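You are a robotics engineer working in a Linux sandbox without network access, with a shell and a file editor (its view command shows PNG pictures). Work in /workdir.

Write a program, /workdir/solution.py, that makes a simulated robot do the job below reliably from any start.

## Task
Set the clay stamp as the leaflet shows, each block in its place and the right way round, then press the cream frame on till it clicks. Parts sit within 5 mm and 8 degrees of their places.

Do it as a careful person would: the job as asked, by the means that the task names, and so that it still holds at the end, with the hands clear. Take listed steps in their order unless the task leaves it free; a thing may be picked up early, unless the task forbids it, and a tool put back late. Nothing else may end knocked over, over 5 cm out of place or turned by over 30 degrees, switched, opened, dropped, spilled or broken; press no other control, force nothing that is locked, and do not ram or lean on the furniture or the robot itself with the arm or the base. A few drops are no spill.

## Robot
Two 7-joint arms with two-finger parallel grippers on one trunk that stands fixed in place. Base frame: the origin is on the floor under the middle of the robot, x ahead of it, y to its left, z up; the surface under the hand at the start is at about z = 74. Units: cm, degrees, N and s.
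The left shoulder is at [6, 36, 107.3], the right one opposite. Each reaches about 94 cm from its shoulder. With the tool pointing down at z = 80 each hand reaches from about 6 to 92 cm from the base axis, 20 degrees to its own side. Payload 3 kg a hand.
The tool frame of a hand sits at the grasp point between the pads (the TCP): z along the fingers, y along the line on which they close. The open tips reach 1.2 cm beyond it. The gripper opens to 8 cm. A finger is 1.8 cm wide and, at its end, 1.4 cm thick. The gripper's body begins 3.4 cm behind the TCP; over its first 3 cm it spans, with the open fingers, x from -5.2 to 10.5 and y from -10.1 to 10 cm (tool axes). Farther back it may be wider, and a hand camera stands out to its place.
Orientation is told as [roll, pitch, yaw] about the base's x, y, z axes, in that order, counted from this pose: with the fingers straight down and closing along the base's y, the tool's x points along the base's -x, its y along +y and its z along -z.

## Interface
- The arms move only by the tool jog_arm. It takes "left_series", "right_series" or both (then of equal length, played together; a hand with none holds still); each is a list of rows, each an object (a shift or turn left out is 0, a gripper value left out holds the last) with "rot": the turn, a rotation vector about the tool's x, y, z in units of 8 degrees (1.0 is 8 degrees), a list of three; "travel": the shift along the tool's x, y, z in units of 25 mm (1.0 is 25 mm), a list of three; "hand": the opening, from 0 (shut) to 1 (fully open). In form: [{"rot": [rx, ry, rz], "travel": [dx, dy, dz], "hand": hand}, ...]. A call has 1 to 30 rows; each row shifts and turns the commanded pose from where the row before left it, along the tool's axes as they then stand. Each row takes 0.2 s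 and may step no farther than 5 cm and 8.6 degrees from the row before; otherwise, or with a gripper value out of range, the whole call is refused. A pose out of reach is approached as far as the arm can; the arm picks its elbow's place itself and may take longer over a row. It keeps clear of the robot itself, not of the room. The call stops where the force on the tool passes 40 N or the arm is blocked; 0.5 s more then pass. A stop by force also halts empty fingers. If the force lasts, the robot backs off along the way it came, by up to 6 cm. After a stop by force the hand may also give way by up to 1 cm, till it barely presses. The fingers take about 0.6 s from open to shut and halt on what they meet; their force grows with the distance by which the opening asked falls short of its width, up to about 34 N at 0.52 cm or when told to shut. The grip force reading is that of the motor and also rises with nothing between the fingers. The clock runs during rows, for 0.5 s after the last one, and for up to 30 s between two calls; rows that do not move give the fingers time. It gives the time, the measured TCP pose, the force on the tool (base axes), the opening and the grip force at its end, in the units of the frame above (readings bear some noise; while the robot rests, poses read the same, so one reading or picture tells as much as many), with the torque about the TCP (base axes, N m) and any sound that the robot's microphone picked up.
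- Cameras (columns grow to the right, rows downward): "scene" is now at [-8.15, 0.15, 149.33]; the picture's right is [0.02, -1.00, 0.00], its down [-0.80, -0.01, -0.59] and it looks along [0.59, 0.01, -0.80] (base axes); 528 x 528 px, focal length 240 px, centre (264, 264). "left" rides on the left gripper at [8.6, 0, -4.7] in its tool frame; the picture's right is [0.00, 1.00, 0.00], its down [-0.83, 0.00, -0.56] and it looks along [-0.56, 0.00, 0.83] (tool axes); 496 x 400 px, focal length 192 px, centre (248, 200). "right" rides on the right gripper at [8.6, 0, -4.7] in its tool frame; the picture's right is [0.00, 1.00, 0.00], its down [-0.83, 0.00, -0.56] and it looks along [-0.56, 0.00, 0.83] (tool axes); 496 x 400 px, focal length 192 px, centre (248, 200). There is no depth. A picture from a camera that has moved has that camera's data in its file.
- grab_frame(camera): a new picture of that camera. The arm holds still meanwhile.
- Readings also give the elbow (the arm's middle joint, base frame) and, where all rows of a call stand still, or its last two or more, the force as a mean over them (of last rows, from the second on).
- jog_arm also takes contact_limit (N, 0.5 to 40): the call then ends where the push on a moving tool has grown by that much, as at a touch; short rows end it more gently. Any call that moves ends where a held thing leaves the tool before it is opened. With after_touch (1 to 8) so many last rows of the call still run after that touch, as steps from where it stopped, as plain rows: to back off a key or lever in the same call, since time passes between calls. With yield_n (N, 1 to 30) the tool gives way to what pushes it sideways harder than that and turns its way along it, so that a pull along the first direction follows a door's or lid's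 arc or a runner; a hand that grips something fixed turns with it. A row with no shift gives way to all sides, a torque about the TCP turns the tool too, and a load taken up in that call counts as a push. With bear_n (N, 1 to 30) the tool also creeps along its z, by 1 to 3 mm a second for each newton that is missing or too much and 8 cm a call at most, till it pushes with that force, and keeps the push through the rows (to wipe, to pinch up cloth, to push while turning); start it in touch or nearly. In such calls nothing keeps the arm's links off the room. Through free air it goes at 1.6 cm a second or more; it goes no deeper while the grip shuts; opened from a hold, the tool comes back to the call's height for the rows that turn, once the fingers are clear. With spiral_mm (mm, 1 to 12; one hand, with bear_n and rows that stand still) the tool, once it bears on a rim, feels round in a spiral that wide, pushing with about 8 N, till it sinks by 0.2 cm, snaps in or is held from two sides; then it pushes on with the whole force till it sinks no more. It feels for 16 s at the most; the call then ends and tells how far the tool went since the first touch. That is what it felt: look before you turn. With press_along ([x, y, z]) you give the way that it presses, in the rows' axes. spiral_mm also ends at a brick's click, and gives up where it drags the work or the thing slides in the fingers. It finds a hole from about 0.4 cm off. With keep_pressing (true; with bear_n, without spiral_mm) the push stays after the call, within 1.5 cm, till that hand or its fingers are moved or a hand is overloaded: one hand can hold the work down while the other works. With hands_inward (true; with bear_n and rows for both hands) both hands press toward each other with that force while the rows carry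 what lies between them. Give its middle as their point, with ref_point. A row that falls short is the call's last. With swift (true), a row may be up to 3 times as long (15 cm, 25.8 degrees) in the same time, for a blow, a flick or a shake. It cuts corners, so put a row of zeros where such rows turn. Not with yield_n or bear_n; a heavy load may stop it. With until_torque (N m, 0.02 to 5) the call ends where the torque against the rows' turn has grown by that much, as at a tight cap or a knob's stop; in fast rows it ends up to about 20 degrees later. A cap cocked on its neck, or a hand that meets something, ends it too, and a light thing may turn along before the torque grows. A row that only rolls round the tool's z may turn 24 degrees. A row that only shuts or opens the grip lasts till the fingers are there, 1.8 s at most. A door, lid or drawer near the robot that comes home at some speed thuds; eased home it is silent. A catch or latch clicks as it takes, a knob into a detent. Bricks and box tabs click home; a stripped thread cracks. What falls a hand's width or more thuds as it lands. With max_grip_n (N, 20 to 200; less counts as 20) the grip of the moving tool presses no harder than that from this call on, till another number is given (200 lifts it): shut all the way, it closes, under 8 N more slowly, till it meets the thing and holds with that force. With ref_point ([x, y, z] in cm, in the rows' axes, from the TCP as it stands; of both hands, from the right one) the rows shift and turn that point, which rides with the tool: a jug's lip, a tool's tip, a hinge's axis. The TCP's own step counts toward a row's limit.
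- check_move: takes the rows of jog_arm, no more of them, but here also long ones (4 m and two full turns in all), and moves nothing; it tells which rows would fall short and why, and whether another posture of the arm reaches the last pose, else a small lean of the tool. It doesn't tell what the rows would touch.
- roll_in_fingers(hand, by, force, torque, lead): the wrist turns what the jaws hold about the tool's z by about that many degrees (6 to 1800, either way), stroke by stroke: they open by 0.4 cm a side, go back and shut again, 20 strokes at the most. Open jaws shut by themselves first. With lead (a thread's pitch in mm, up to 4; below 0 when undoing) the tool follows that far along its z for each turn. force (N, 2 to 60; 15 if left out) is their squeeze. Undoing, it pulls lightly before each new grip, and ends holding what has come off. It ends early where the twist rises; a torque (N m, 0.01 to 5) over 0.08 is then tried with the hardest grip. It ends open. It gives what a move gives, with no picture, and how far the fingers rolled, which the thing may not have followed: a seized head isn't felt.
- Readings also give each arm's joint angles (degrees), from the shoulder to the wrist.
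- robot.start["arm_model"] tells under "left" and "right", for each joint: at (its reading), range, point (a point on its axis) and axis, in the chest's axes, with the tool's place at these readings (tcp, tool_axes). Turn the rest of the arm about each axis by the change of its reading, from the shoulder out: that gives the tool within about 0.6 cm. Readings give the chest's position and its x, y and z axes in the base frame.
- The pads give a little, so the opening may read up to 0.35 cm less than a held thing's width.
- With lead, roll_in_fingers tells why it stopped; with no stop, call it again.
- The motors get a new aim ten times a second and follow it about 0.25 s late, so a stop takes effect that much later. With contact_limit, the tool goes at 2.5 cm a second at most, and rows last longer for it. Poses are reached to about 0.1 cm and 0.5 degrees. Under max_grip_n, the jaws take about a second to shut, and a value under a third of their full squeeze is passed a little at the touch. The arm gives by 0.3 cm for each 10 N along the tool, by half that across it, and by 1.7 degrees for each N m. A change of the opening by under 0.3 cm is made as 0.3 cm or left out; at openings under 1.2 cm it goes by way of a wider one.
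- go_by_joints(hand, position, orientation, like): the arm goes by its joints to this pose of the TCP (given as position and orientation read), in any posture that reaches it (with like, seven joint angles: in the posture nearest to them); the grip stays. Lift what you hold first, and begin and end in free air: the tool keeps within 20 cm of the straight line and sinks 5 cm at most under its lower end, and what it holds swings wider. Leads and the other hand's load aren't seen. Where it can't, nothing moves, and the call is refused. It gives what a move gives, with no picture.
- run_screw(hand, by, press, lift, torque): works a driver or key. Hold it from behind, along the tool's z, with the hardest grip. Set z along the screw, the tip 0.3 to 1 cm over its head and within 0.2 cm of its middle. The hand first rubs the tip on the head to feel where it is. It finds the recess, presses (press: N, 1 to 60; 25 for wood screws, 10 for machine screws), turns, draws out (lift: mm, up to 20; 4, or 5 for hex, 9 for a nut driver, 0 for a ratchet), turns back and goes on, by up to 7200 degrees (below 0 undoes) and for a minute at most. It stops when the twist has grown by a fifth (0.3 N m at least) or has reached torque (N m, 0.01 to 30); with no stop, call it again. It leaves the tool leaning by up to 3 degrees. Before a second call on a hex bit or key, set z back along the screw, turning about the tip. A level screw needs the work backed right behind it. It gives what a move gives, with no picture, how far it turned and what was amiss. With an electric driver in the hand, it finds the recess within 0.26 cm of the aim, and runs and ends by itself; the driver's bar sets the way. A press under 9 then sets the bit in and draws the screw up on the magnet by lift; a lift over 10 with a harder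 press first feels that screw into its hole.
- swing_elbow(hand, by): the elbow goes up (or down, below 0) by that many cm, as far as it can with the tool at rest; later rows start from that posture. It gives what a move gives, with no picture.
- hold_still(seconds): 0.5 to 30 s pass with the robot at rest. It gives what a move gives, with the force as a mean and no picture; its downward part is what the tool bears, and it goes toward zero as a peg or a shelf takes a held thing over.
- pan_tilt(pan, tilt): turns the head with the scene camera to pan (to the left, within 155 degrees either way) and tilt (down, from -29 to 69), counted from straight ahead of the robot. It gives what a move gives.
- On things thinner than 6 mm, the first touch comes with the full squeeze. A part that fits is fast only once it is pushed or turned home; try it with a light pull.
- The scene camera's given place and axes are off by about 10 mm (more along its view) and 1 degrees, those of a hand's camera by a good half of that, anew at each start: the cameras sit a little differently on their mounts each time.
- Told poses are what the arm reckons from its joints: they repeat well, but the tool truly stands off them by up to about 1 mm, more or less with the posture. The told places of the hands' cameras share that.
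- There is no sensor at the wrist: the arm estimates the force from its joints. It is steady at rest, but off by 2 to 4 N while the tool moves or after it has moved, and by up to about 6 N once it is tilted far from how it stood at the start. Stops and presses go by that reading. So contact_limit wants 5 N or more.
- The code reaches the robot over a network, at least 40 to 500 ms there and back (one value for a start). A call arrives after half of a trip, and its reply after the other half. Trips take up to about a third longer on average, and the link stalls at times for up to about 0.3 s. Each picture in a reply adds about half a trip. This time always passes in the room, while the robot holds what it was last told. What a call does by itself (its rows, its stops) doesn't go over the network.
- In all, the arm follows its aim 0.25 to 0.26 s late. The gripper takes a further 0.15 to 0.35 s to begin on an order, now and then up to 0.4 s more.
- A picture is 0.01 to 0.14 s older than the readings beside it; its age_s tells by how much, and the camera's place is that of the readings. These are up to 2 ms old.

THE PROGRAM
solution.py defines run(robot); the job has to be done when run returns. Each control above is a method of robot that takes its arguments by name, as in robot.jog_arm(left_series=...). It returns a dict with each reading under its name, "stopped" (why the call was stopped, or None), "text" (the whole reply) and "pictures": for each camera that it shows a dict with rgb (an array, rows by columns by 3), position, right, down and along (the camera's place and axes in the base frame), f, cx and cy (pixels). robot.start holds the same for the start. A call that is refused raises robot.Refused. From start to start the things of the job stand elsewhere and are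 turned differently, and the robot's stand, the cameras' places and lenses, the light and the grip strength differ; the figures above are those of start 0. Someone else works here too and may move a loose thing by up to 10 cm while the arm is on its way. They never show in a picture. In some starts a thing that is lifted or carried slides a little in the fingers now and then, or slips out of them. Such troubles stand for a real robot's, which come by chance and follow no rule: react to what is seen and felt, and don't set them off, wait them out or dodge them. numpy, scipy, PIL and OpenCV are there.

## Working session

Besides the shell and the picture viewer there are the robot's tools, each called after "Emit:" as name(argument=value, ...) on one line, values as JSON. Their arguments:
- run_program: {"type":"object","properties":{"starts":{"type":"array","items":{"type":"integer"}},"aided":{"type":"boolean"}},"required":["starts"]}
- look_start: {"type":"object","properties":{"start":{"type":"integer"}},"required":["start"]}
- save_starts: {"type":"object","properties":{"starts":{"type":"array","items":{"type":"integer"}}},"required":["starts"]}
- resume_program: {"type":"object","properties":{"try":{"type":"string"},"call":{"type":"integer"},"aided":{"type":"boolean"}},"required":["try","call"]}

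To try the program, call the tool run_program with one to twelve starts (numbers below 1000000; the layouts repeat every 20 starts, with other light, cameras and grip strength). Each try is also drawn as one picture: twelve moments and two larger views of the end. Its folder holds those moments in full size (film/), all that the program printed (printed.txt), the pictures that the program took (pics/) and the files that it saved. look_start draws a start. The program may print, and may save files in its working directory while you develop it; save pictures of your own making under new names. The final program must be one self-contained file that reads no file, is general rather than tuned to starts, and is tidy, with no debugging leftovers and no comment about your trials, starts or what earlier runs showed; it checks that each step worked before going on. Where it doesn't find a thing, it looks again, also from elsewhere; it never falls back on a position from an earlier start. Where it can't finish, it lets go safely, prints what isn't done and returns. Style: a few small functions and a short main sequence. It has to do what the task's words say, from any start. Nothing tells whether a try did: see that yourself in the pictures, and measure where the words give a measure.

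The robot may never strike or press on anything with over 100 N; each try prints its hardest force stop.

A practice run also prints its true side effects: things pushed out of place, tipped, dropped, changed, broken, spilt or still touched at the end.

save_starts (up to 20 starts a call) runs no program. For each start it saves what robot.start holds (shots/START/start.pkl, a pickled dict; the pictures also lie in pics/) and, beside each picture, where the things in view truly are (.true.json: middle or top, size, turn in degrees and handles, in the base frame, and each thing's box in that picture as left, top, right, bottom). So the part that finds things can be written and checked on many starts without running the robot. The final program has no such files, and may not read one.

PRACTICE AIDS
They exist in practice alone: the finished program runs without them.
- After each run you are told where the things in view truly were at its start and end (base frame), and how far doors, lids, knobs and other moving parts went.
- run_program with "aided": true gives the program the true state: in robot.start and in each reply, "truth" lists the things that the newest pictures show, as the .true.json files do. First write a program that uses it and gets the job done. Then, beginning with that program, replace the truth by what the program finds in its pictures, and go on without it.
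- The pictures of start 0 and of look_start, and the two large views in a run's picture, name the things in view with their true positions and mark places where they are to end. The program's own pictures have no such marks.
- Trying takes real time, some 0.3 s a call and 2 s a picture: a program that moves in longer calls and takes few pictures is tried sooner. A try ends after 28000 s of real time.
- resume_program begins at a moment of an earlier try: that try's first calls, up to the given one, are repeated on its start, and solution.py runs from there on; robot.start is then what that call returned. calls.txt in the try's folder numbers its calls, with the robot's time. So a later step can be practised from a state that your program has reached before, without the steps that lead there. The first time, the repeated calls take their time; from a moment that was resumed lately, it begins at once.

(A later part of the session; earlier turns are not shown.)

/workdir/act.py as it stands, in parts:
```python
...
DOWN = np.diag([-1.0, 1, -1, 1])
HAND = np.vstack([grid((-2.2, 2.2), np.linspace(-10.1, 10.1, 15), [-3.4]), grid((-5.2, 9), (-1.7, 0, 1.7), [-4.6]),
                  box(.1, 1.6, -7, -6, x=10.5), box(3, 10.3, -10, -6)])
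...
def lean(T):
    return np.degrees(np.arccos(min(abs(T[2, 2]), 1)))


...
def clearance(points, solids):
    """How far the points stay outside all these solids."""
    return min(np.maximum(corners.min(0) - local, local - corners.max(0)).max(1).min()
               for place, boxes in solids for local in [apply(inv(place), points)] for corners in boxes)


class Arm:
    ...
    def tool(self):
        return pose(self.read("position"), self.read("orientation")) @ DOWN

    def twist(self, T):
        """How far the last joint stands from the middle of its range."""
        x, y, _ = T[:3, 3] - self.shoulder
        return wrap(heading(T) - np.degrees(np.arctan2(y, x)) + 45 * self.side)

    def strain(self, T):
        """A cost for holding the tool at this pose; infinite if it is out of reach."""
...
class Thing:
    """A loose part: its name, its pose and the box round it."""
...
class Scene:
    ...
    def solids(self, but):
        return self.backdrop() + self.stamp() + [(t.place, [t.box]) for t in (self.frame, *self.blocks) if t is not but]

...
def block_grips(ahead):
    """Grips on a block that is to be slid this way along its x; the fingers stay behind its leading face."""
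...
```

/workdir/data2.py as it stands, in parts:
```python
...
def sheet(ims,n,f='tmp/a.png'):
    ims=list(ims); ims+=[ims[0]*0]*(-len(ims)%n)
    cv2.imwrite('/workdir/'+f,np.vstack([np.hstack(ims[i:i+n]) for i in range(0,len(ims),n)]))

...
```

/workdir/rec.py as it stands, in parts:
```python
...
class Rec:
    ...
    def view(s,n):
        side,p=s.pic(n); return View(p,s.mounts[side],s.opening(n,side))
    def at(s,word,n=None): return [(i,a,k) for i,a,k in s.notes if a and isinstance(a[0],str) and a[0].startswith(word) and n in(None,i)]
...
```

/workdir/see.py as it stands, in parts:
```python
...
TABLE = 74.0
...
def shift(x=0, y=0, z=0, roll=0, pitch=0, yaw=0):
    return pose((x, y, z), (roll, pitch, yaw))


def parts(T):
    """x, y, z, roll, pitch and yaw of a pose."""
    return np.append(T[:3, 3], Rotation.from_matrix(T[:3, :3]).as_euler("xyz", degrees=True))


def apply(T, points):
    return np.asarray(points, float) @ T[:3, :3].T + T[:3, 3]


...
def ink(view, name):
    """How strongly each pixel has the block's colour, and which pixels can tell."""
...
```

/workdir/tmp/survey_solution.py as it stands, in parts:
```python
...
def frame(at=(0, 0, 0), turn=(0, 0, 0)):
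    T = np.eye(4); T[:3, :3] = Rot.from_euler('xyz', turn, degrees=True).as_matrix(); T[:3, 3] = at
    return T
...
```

View /workdir/tmp/a.png

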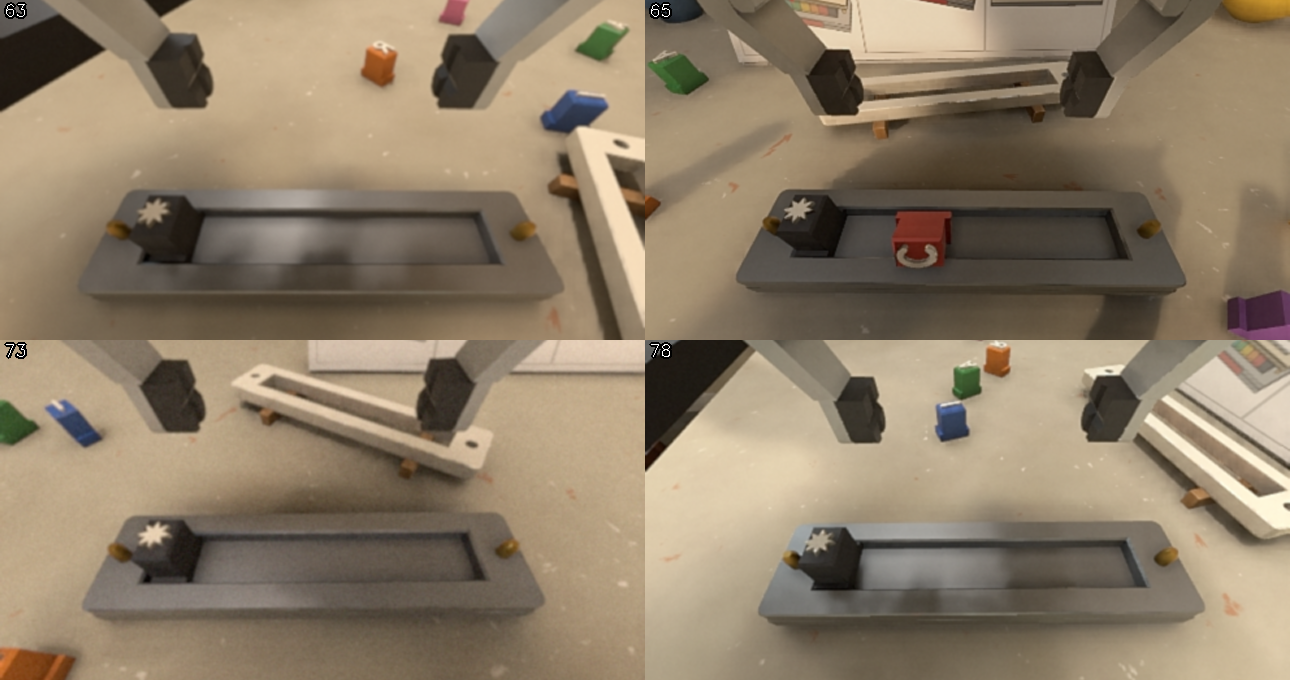

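```bash
cd /workdir
cat > w9.py <<'E'
from rec import *
class R: start=pickle.load(open('shots/0/start.pkl','rb'))
def scene_at(r,n):
    sc=Scene(R); last=lambda w:[a for i,a,k in r.notes if i<=n and a[0]==w][-1]
    sc.leaflet=shift(*last('leaflet')[1]); sc.bed=shift(*last('bed')[1]); sc.frame=Thing('frame',shift(*last('frame')[1])); sc.rest=sc.frame.place
    b=last('blocks')[1:]; sc.blocks=[Thing(nm,shift(*p[:3],yaw=p[3])) for nm,p in zip(b[::2],b[1::2])]
    return sc
if __name__=='__main__':
    r=Rec('014_start78'); sc=scene_at(r,121); t=sc.blocks[0]; t.place=shift(50.6,-27.4,75.6,98.5,0,154.9); sol=sc.solids(t)
    for g in list(block_grips(1))[-8:]:
        T=t.place@g.tool
        if lean(T)<60 and T[2,2]<0: print(parts(g.tool@DOWN).round(),'lean',lean(T).round(),[(round(a.strain(T),1),round(a.twist(T))) for a in sc.arms],apply(T,HAND)[:,2].min()-74,apply(T,g.fingers)[:,2].min()-74,clearance(apply(T,HAND),sol),clearance(apply(T,g.fingers),sol))
    ims=[]
    for s in (63,73,65,78):
        r=Rec(f'014_start{s}'); n=r.at('blocks')[-1][0]; v=r.view(n); im,val=ink(v,'star')
        width = 2 * round(2.5 * v.focal / (v.camera[2, 3] - TABLE)) + 1
        th=cv2.morphologyEx(im, cv2.MORPH_TOPHAT, np.ones((width, width)))
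        ims.append(np.hstack([np.clip(x*val/2,0,1)[::-1,::-1][170:300]*255 for x in (im,th)]).astype(np.uint8))
    sheet(ims,1)
E
python w9.py
```

```text
[ 0.  1.  2. -0. 48. 90.] lean 50.0 [(np.float64(0.1), -17), (inf, -173)] -2.370558570329351 0.5112879650300073 0.14018293473889598 1.3169961626688904
[  0.   1.   2.   0. -48. -90.] lean 50.0 [(inf, 163), (0.0, 7)] 0.9057046715754637 0.5112879650300073 -0.666742109181186 1.3169961626688904
```

View /workdir/tmp/a.png

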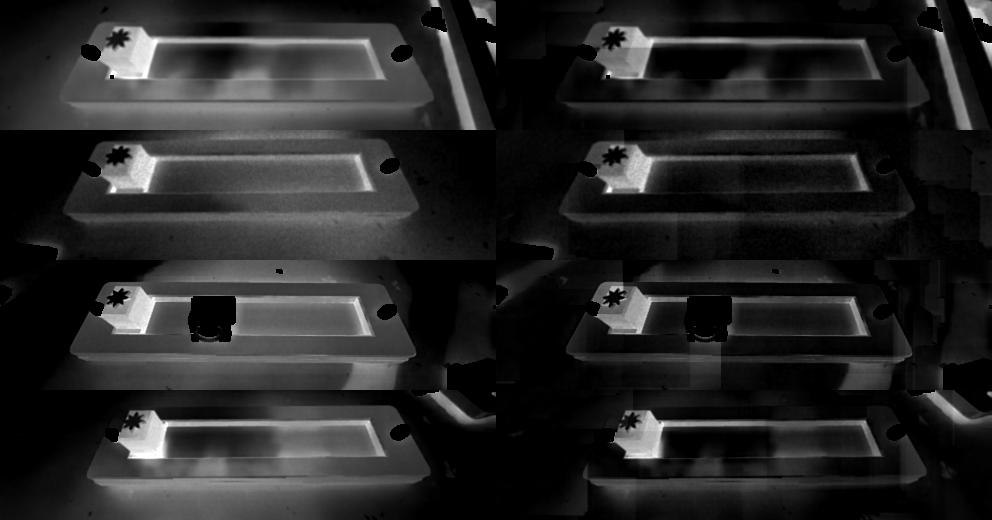

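```bash
cd /workdir; ls; wc -l see.py act.py job.py; cat see.py
```

```text
act.py
ba.py
build.py
cal.pkl
cal0.pkl
cal2.pkl
cal3.py
data.py
data2.py
devdrop.py
devtail.py
dims.py
ed.py
job.py
lg.sh
lib0.py
lib1.py
m2.py
meas.py
pics
rec.py
runs
see.py
shots
solution.py
start0
t1.py
t10.py
t11.py
t12.py
t13.py
t2.py
t3.py
t4.py
t5.py
t6.py
t7.py
t8.py
t9.py
tmp
u1.py
u2.py
u3.py
u4.py
u5.py
u6.py
v1.py
v10.py
v11.py
v12.py
v2.py
v3.py
v4.py
v5.py
v6.py
v7.py
v8.py
v9.py
vis.py
w1.py
w2.py
w3.py
w4.py
w5.py
w6.py
w7.py
w8.py
w9.py
  423 see.py
  377 act.py
  218 job.py
 1018 total
"""Sets the clay stamp's blocks into the steel bed as the leaflet shows and presses the frame on."""
import contextlib
import functools
import itertools

import cv2
import numpy as np
from numpy.linalg import inv, norm
from scipy.optimize import least_squares, minimize, nnls
from scipy.signal import find_peaks
from scipy.spatial.transform import Rotation
from scipy.stats import siegelslopes

TABLE = 74.0


# ---------------------------------------------------------------- poses (4 x 4; cm and degrees)

def pose(at=(0, 0, 0), turn=(0, 0, 0)):
    T = np.eye(4)
    T[:3, :3], T[:3, 3] = Rotation.from_euler("xyz", turn, degrees=True).as_matrix(), at
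    return T


def shift(x=0, y=0, z=0, roll=0, pitch=0, yaw=0):
    return pose((x, y, z), (roll, pitch, yaw))


def parts(T):
    """x, y, z, roll, pitch and yaw of a pose."""
    return np.append(T[:3, 3], Rotation.from_matrix(T[:3, :3]).as_euler("xyz", degrees=True))


def apply(T, points):
    return np.asarray(points, float) @ T[:3, :3].T + T[:3, 3]


def grid(*axes):
    return np.array(list(itertools.product(*axes)), float)


# ---------------------------------------------------------------- shapes of the parts

def rectangle(hx, hy, z, cut):
    return ([[(cut - hx, y, z), (hx - cut, y, z)] for y in (-hy, hy)]
            + [[(x, cut - hy, z), (x, hy - cut, z)] for x in (-hx, hx)])


def arc(rx, ry, x=0, y=0, start=0, end=360, n=17):
    a = np.radians(np.linspace(start, end, n))
    return np.column_stack([x + rx * np.cos(a), y + ry * np.sin(a)])


def box(hx, hy, low, high, x=0, y=0):
    return grid((x - hx, x + hx), (y - hy, y + hy), (low, high))


def walls(hx, hy, ix, iy, low, high):
    return ([box(hx, (hy - iy) / 2, low, high, y=s * (hy + iy) / 2) for s in (-1, 1)]
            + [box((hx - ix) / 2, hy, low, high, x=s * (hx + ix) / 2) for s in (-1, 1)])


class Shape:
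    """Points along a thing's edges, and the boxes that make up its body."""

    def __init__(self, lines, boxes=()):
        points, tangents = [], []
        for a, b in np.array(lines, float):
            n = round(7 * norm(b - a) ** 0.5)
            points += [a + (b - a) * (i + 0.5) / n for i in range(n)]
            tangents += [(b - a) / norm(b - a)] * n
        self.points, self.tangents, self.boxes = np.array(points), np.array(tangents), list(boxes)


PAD = np.array([[(.93, 4, .9), (.93, 4.8, .9)], [(.93, 4.89, .8), (.93, 4.89, -.4)],
                [(.8, 4.89, -.51), (-.8, 4.89, -.51)], [(-.93, 4.8, -.51), (-.93, 4.1, -.51)],
                [(-.93, 4.91, -.74), (-.93, 5.57, -2.02)], [(.93, 5.38, .8), (.93, 5.38, -.4)]])
FINGERS = Shape([*PAD, *PAD * (1, -1, 1)])
FINGER_BODY = [box(1, .75, -.6, 1.15, y=.7), np.vstack([box(1, .35, -.6, -.5, y=1.1), box(1, .55, -2.2, -2, y=2.1)]),
               box(1.1, .9, -4, -2, y=1.85)]
CAMERA = pose((8.56, 0, -4.7), (-34.22, 0, 90))
HOLES = [np.pad(arc(.47, .47, x, n=11)[i:i + 2], ((0, 0), (0, 1)), constant_values=1.2)
         for x in (-10.45, 10.45) for i in range(10)]
BED = Shape(rectangle(11.6, 2.97, 2, .6) + rectangle(9.06, 1.54, 1.97, .1) + rectangle(9.08, 1.555, 1.2, .1),
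            walls(11.5, 2.9, 9.1, 1.58, 0, 1.94))
FRAME = Shape(rectangle(11.6, 2.5, 1.17, .6) + rectangle(9.15, 1.28, 1.2, .1) + rectangle(9.15, 1.28, 0, .1) + HOLES,
              walls(11.5, 2.4, 9.18, 1.31, .03, 1.15))
FRAME_LEVELS = ((1.2, 0), (.7, 15), (.7, -15), (0, 0), (2.3, 0), (4.35, 0))
FLAT_SLACK, FRAME_SLACK = (1, 1, 0, 0, 0, 2), (1, 1, .3, 5, 2, 2)
SHEET = np.array([(-21, 12.4, 26.5), (-21, 0, 0), (21, 0, 0), (21, 12.4, 26.5)])
LEAFLET = Shape(list(zip(SHEET, SHEET[1:])))

# The signs as seen from above (mirrored), and each block's hue in degrees and depth of colour.
STROKES = {
    "I": [[(0, -.8), (0, .8)]],
    "T": [[(0, -.8), (0, .8)], [(-.5, .8), (.5, .8)]],
    "V": [[(-.5, .8), (0, -.8), (.5, .8)]],
    "A": [[(-.5, -.8), (0, .8), (.5, -.8)], [(-.33, -.3), (.33, -.3)]],
    "E": [[(-.5, .8), (.5, .8), (.5, -.8), (-.5, -.8)], [(.5, 0), (-.3, 0)]],
    "R": [[(.5, -.8), (.5, .8), *arc(.42, .4, 0, .4, 90, 270, 7), (.5, 0)], [(.05, 0), (-.5, -.8)]],
    "C": [arc(.55, .8, -.05, 0, -135, 135)],
    "O": [arc(.5, .8)],
}
SIGNS = {name: np.array([[(*(end + dot), z) for end in ends for dot in arc(.16, .16, n=9) for z in (2.9, 3.15)]
                         for line in lines for ends in zip(line, line[1:])]) for name, lines in STROKES.items()}
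SIGNS["star"] = np.array([[(*dot, z) for dot in [*arc(1, 1, 0, 0, a - 22.5, a + 22.5, 3) * [[.38], [.76], [.38]], (0, 0)]
                           for z in (2.9, 3.15)] for a in range(0, 360, 45)])
HUES = {"E": (83, 1.15), "R": (62, .8), "C": (34, .72), "O": (-5, .39),
        "V": (-58, .43), "I": (-110, .6), "T": (-150, .58), "A": (162, .44)}
FOOT = np.vstack([box(.76, 1.37, 0, 0), box(.885, 1.5, .13, .7)])
BODY = np.vstack([box(.885, 1.2, .7, 2.7), box(.76, 1.08, 2.85, 2.85)])
TOP = box(.82, 1.14, 2.8, 2.8)


# ---------------------------------------------------------------- pictures

class View:
    """A hand camera's picture, where it was taken from, and the pixels that show the table."""

    def __init__(self, picture, mounts, opening):
        told = np.eye(4)
        told[:3, :3] = Rotation.from_matrix(np.array([picture[k] for k in ("right", "down", "along")]).T).as_matrix()
        told[:3, 3] = picture["position"]
        self.tool = told @ inv(mounts[0])
        self.camera = self.tool @ mounts[1]
        self.focal, self.centre = picture["f"], np.array([picture["cx"], picture["cy"]]) - 0.5
        self.rgb = cv2.GaussianBlur(np.asarray(picture["rgb"], np.float32), (0, 0), 0.6)
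        self.tone = np.log(self.rgb + 25)
        self.free = np.ones(self.rgb.shape[:2], np.uint8)
        if opening is not None:
            for piece, side in itertools.product(FINGER_BODY, (-1, 1)):
                self.cover(self.tool, (piece + (0, opening / 2, 0)) * (1, side, 1))
            self.cover(self.tool, box(2.2, 10, -4, -3.4))

    def colours(self):
        """Each pixel's lightness and its colour as a complex number, both counted from the table's."""
        spots = grid(range(28, 90, 2), range(-45, 45, 2), [TABLE])
        spots = spots[self.sees(spots)]
        table = np.median(sample(self.rgb, self.pixels(spots)) if len(spots) else self.rgb.reshape(-1, 3), axis=0)
        tone = np.log((self.rgb + 12) / (table + 12))
        return tone.mean(2), tone @ np.array([.707 + .408j, -.707 + .408j, -.816j], np.complex64)

    def pixels(self, points):
        q = apply(inv(self.camera), points)
        return self.centre + self.focal * q[..., :2] / np.maximum(q[..., 2:], 0.1)

    def ground(self, uv, z):
        """Where the rays of these pixels meet the height z."""
        ray = np.insert((np.asarray(uv) - self.centre) / self.focal, 2, 1, axis=-1) @ self.camera[:3, :3].T
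        return self.camera[:3, 3] + ray * (z - self.camera[2, 3]) / np.minimum(ray[..., 2:], -1e-3)

    def cover(self, place, corners):
        hull = cv2.convexHull(self.pixels(apply(place, corners)).astype(np.int32))
        cv2.fillConvexPoly(self.free, hull, 0)
        cv2.polylines(self.free, [hull], True, 0, 4)

    def sees(self, points, solids=()):
        uv = self.pixels(points)
        seen = ((uv > 3) & (uv < 2 * self.centre - 3)).all(1) & (sample(self.free, uv)[:, 0] > 0)
        for place, boxes in solids:
            start = apply(inv(place), points)
            ray = apply(inv(place), self.camera[:3, 3]) - start + 1e-9
            for corners in boxes:
                a, b = (corners.min(0) - start) / ray, (corners.max(0) - start) / ray
                near, far = np.minimum(a, b).max(1), np.maximum(a, b).min(1)
                seen &= (near > far) | (far < 0) | (near > 1)
        return seen


def sample(image, uv):
    spots = uv.reshape(-1, uv.shape[-2], 2).astype(np.float32)
    return cv2.remap(image, spots, None, cv2.INTER_LINEAR).reshape(*uv.shape[:-1], -1)


# ---------------------------------------------------------------- finding things by their edges

def search(shape, view, spots, turns, blur, count=1):
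    """The poses, out of all spots with all turns, at which most of the shape's edges lie along the picture's."""
    slope = cv2.Sobel(view.tone, -1, 1, 0) + 1j * cv2.Sobel(view.tone, -1, 0, 1)
    field = view.free * (slope ** 2).sum(2) / ((abs(slope) ** 2).sum(2) + 0.3 ** 2)
    field = cv2.GaussianBlur(np.dstack([field.real, field.imag]).astype(np.float32), (0, 0), blur)
    pick, scores = np.linspace(0, len(shape.points) - 1, 48).astype(int), []
    for turn in turns:
        back = (inv(view.camera) @ pose(turn=turn))[:3, :3].T
        q = apply(inv(view.camera), spots).astype(np.float32)[:, None] + (shape.points[pick] @ back).astype(np.float32)
        flat, t = (q[..., 0] + 1j * q[..., 1]) / np.maximum(q[..., 2], 0.1), shape.tangents[pick] @ back
        along = (t[:, 0] + 1j * t[:, 1]).astype(np.complex64) - flat * t[:, 2].astype(np.float32) + 1e-6
        edges = sample(field, view.centre + view.focal * np.dstack([flat.real, flat.imag]))
        scores.append(-((edges[..., 0] + 1j * edges[..., 1]) * along.conj() / along).real.sum(1))
    best, score, turn = [], np.max(scores, axis=0), np.argmax(scores, axis=0)
    for _ in range(count):
        i = np.argmax(score)
        best.append(pose(spots[i], turns[turn[i]]))
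        score[norm(spots - spots[i], axis=1) < 4] = -np.inf
    return best


def find_edges(view, shape, place, radius, solids):
    """For each visible point of the shape, the picture's edge nearby: its pixel, normal and strength."""
    points = apply(place, shape.points)
    seen = np.flatnonzero(view.sees(points, [(place, shape.boxes), *solids]))
    if not len(seen):
        return seen, np.zeros((0, 2)), np.zeros((0, 2)), np.zeros(0)
    uv = view.pixels(points[seen])
    along = view.pixels(apply(place, (shape.points + 0.01 * shape.tangents)[seen])) - uv
    along /= norm(along, axis=1, keepdims=True) + 1e-9
    normal = along[:, ::-1] * (1, -1)
    offsets = np.arange(-radius - 1, radius + 1.1, 0.5)
    line = uv[:, None] + offsets[:, None] * normal[:, None]
    profile = sum(sample(view.tone, line + t * along[:, None]) for t in (-1, 0, 1)) / 3
    slope = norm(profile[:, 2:] - profile[:, :-2], axis=2)
    before, middle, after = slope[:, :-2], slope[:, 1:-1], slope[:, 2:]
    offsets = offsets[2:-2] + 0.25 * np.clip((after - before) / (2 * middle - before - after + 1e-9), -1, 1)
    strength = (middle >= np.maximum(before, after)) * middle ** 2 / (middle ** 2 + 0.06 ** 2)
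    best = np.arange(len(seen)), np.argmax(strength * np.exp(-(offsets / radius) ** 2), axis=1)
    return seen, uv + offsets[best][:, None] * normal, normal, strength[best]


def fit(shape, place, views, slack, radii=(6, 4, 3, 2, 2), solids=()):
    """Pulls the shape onto the pictures' edges. Gives its pose and the share of its edges that match."""
    slack, x = np.array(slack, float), np.zeros(6)
    free = np.flatnonzero(slack)

    def misses(x):
        points = apply(place @ shift(*x), shape.points)
        return np.concatenate([((view.pixels(points[i]) - at) * normal).sum(1)
                               for view, (i, at, normal, _) in zip(views, found)])

    for radius in radii:
        found = [find_edges(view, shape, place @ shift(*x), radius, solids) for view in views]
        strength, miss = np.concatenate([f[3] for f in found]), misses(x)
        slopes = np.array([misses(x + 1e-3 * np.eye(6)[k]) - miss for k in free]).T / 1e-3
        step = np.zeros(len(free))
        for _ in range(8):
            weighted = slopes.T * strength / (1 + ((miss + slopes @ step) / (radius / 4)) ** 2) ** 2
            step = np.linalg.solve(weighted @ slopes + np.diag(slack[free] ** -2),
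                                   -weighted @ miss - x[free] / slack[free] ** 2)
        x[free] += step
    return place @ shift(*x), np.sum(strength * np.exp(-misses(x) ** 2)) / max(len(miss), 60)


def calibrate(pictures, tools):
    """Where a camera is told to sit on its hand, and where it really does, going by the open fingers in its pictures."""
    told = CAMERA.copy()
    told[:3, 3] = np.mean([apply(inv(tool), picture["position"]) for picture, tool in zip(pictures, tools)], axis=0)
    view = View(dict(pictures[0], rgb=np.mean([p["rgb"] for p in pictures], axis=0)), (told, told), None)
    view.camera = CAMERA
    offsets = grid(np.linspace(-1.4, 1.4, 27), np.linspace(-1.4, 1.4, 27), np.linspace(-3, 3, 41)) @ CAMERA[:3, :3].T
    start, = search(FINGERS, view, offsets, [(0, 0, 0)], 1.2)
    fingers, share = fit(FINGERS, start, [view], (1, 1, 1, .8, .8, .8), (4, 3, 2, 2))
    return (told, inv(fingers) @ CAMERA), share


def home_in(shape, near, view, reach=2, levels=((0, 0),), slack=FLAT_SLACK):
    """Fits a shape that lies roughly at a pose, at one of these levels (height and roll)."""
    x, y, _, _, _, yaw = parts(near)
    steps, tries = np.linspace(-reach, reach, 17), []
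    for z, roll in levels:
        turns = grid([roll], [0], yaw + np.linspace(-3, 3, 9) * reach)
        start, = search(shape, view, grid(x + steps, y + steps, [TABLE + z]), turns, 1)
        tries.append(fit(shape, start, [view], slack, (3, 2, 2)))
    return max(tries, key=lambda t: t[1])


def find_leaflet(views):
    spots, turns = grid(np.arange(68, 104, .8), np.arange(-30, 22, 1.2), [TABLE]), grid([0], [0], range(-114, -65, 3))
    return max((fit(LEAFLET, home_in(LEAFLET, near, view)[0], views, FLAT_SLACK, (4, 3, 3))
                for view in views for near in search(LEAFLET, view, spots, turns, 2, 2)), key=lambda t: t[1])


def steel(view, place):
    """How much bluer than the table a long part's rails are: about 1 for the bed and 0 for the frame."""
    rails = view.pixels(apply(place, grid(range(-9, 10), (-2, 2), [1.6])))
    return np.clip(-np.median(sample(view.colours[1].imag.astype(np.float32), rails)) / 0.08 - 0.7, 0, 1)


def find_long_parts(views):
    """The poses of the bed and the frame, each still open to a half turn."""
    spots, turns = grid(np.arange(30, 92, 1), np.arange(-32, 32, 1), [TABLE]), grid([0], [0], range(0, 180, 6))
    beds, frames = [], []
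    for view in views:
        for near in search(BED, view, spots, turns, 2.5, 3):
            for shape, found, tint, how in ((BED, beds, 0.2, ()), (FRAME, frames, -0.2, (2, FRAME_LEVELS, FRAME_SLACK))):
                place, share = home_in(shape, near, view, *how)
                found.append((share * view.sees(apply(place, shape.points)).mean() + tint * steel(view, place), place))
    return [max(found, key=lambda t: t[0])[1] for found in (beds, frames)]


def stripe_side(view, bed):
    """The bed's pose turned so that the red stripe is on its -y wall, told from a view of either wall."""
    side = np.sign(apply(inv(bed), view.camera[:3, 3])[1])
    wall = view.pixels(apply(bed, grid(range(-5, 6), [3 * side], [1.5])))
    red = np.median(sample(view.colours[1].real.astype(np.float32), wall)) > 0.22
    return bed if red == (side < 0) else bed @ shift(yaw=180)


# ---------------------------------------------------------------- finding blocks by colour and outline

def ink(view, name):
    """How strongly each pixel has the block's colour, and which pixels can tell."""
    light, colour = view.colours
    if name == "star":
        return -light, view.free * cv2.erode((abs(colour) < 0.3).astype(np.uint8), np.ones((4, 4)))
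    hue, depth = HUES[name]
    turned = colour * np.exp(-1j * np.radians(hue))
    spread = abs(np.angle(turned + 0.1, deg=True))
    return np.clip(turned.real / depth * np.clip((21 - spread) / 9, 0, 1), 0, 0.8), view.free


def patches(view, name):
    """The spots over the table at which a patch of the block's colour and size is seen."""
    image, valid = ink(view, name)
    if name == "star":
        width = 2 * round(2.5 * view.focal / (view.camera[2, 3] - TABLE)) + 1
        image = cv2.morphologyEx(image, cv2.MORPH_TOPHAT, np.ones((width, width))) - 0.2
    mask = cv2.morphologyEx((image > 0.45) * valid, cv2.MORPH_OPEN, np.ones((2, 2)))
    _, _, stats, centres = cv2.connectedComponentsWithStats(cv2.morphologyEx(mask, cv2.MORPH_CLOSE, np.ones((5, 5))))
    for area, spot in zip(stats[1:, 4], view.ground(centres[1:], TABLE + 1.5)):
        size = area * (apply(inv(view.camera), spot)[2] / view.focal) ** 2
        if 1.5 < size < 25 and 24 < spot[0] < 89.5 and abs(spot[1]) < 60:
            yield spot


class Patch:
    """The part of a picture round a block, to be compared with drawings of that block."""

    def __init__(self, view, name, middle):
        self.view, self.name = view, name
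        uv = view.pixels(middle + box(2, 2, -2, 2))
        self.corner = np.clip(uv.min(0), 0, 2 * view.centre - 8).astype(int)
        self.size = np.clip(uv.max(0), self.corner + 8, 2 * view.centre).astype(int) - self.corner
        window = tuple(slice(a, a + n) for a, n in zip(self.corner[::-1], self.size[::-1]))
        self.ink, self.valid = (image[window].astype(np.float32) for image in ink(view, name))
        self.seen = self.detail(self.ink)

    def detail(self, image):
        """The image without its slow shading."""
        total, weight = (cv2.GaussianBlur(m, (0, 0), min(self.size.max() / 16, 4)) for m in (image * self.valid, self.valid))
        return self.valid * (image - total / (weight + 1e-6))

    def draw(self, place):
        """Masks of the block's body, its top and its sign."""
        body, top, sign = np.zeros((3, *4 * self.size[::-1]), np.uint8)
        outlines = [(body, FOOT), (body, BODY)]
        if apply(inv(place), self.view.camera[:3, 3])[2] > 3.2:
            outlines += [(top, TOP), *((sign, stroke) for stroke in SIGNS[self.name])]
        for mask, corners in outlines:
            dots = (self.view.pixels(apply(place, corners)) - self.corner + 0.5) * 64 - 8
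            cv2.fillConvexPoly(mask, cv2.convexHull(dots.astype(np.int32)), 255, shift=4)
        return [cv2.GaussianBlur(cv2.resize(mask, self.size, interpolation=cv2.INTER_AREA) / np.float32(255), (0, 0), 0.9)
                for mask in (body & ~sign, top & ~sign, sign)]

    def likeness(self, place):
        """How much of the patch the block explains at this pose, from 0 to 1."""
        masks = self.draw(place)
        body, top, sign = (self.detail(mask).ravel() for mask in masks)
        _, rest = nnls(np.column_stack([body, body - 0.7 * top, body + top, body - sign]), self.seen.ravel())
        filled = np.sum(masks[0] * self.valid * self.ink) / (np.sum(masks[0] * self.valid) + 1)
        return (1 - (rest / (norm(self.seen) + 1e-6)) ** 2) * np.clip(filled / 0.4, 0, 1)

    def slide(self, place):
        """The pose shifted level to where its drawing best matches the patch, and how well it does."""
        drawing, reach = self.detail(self.draw(place)[0]), self.size.max() // 6
        _, best, _, at = cv2.minMaxLoc(cv2.matchTemplate(np.pad(self.seen, reach), drawing, cv2.TM_CCORR))
        middle = apply(place, (0, 0, 1.5))
        moved = self.view.ground(self.view.pixels(middle) + at - reach, middle[2])
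        return pose(moved - middle) @ place, best / (norm(drawing) + 1e-6)

    def refine(self, place, steps, axes=None):
        """Climbs to the best pose nearby; steps are the first moves tried along and about the given axes."""
        axes = pose(apply(place, (0, 0, 1.5))) if axes is None else axes
        moves = np.diag(np.array(steps, float))[np.flatnonzero(steps)]

        def moved(x):
            return axes @ shift(*x @ moves) @ inv(axes) @ place
        best = minimize(lambda x: -self.likeness(moved(x)), np.zeros(len(moves)), method="Nelder-Mead",
                        options=dict(initial_simplex=np.eye(len(moves) + 1, len(moves), -1), xatol=0.05, fatol=1e-3))
        return moved(best.x), -best.fun


def find_block(view, name, spot, rests):
    """The best pose of a block with its middle near a spot, resting in one of these ways, and its likeness."""
    patch, tries = Patch(view, name, spot), []
    for rest, half in itertools.product(rests, (0, 180)):
        starts = [patch.slide(shift(*spot - (0, 0, 1.5), yaw=half + yaw) @ rest) for yaw in range(0, 180, 12)]
        tries.append(patch.refine(max(starts, key=lambda t: t[1])[0], (.15, .15, 0, 0, 0, 6)))
    return max(tries, key=lambda t: t[1])


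def held_block(view, place):
    """How a block has slid and tipped in the fingers, from where its near face begins and ends; None if unseen."""
    eye = apply(inv(place), view.camera[:3, 3])
    face, heights = 0.885 * np.sign(eye[0]), np.arange(-2.6, 4, 0.02)
    strip = view.pixels(apply(place, grid([face], np.linspace(-.9, .9, 9), heights)))
    tone = sample(view.tone, strip).reshape(9, -1, 3).mean(0)
    step = tone[6:] - tone[:-6]
    low = max((h for h in heights[3 + find_peaks(norm(step, axis=1), 0.12)[0]] if h < 1), default=None)
    if low is None:
        return None
    darkening = (0.02 - step.mean(1)) * np.exp(-((heights[3:-3] - low - 2.8) / 0.35) ** 2)
    high, axes = heights[3 + np.argmax(darkening)], inv(place) @ view.tool

    def moved(x):
        return axes @ shift(x=x[0], z=x[1], pitch=x[2]) @ inv(axes)

    def misses(x):
        rays = apply(moved(x), [(face * .97, 0, .1), (face * .86, 0, 2.85)]) - eye
        return np.append((eye[2] + rays[:, 2] * (face - eye[0]) / rays[:, 0] - (low, high)) / 0.05, x / (.05, 1, 2))
    return place @ moved(least_squares(misses, np.zeros(3)).x)


def read_sign(view, place, name, reach=0.7):
    """How well the sign of a block near this pose matches, and how far along x and y from the pose it lies."""
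    xs, ys = np.arange(-.8 - reach, .81 + reach, .05), np.arange(-1.7, 1.71, .05)
    seen = sample(view.tone, view.pixels(apply(place, grid(xs, ys, [3.15]))).reshape(len(xs), -1, 2)).mean(2)
    drawing = np.zeros((33, 45), np.float32)
    for stroke in SIGNS[name]:
        cv2.fillConvexPoly(drawing, cv2.convexHull(np.int32(np.round(stroke[:, 1::-1] / .05 + (22, 16)))), -1 if name == "E" else 1)
    around = np.float32(cv2.GaussianBlur(abs(drawing), (0, 0), 3) > 0.04)
    matches = cv2.matchTemplate(seen, cv2.GaussianBlur(drawing, (0, 0), 2), cv2.TM_CCOEFF_NORMED, mask=around)
    _, match, _, (j, i) = cv2.minMaxLoc(np.nan_to_num(matches, posinf=0))
    return match, xs[i + 16], ys[j + 22]
```

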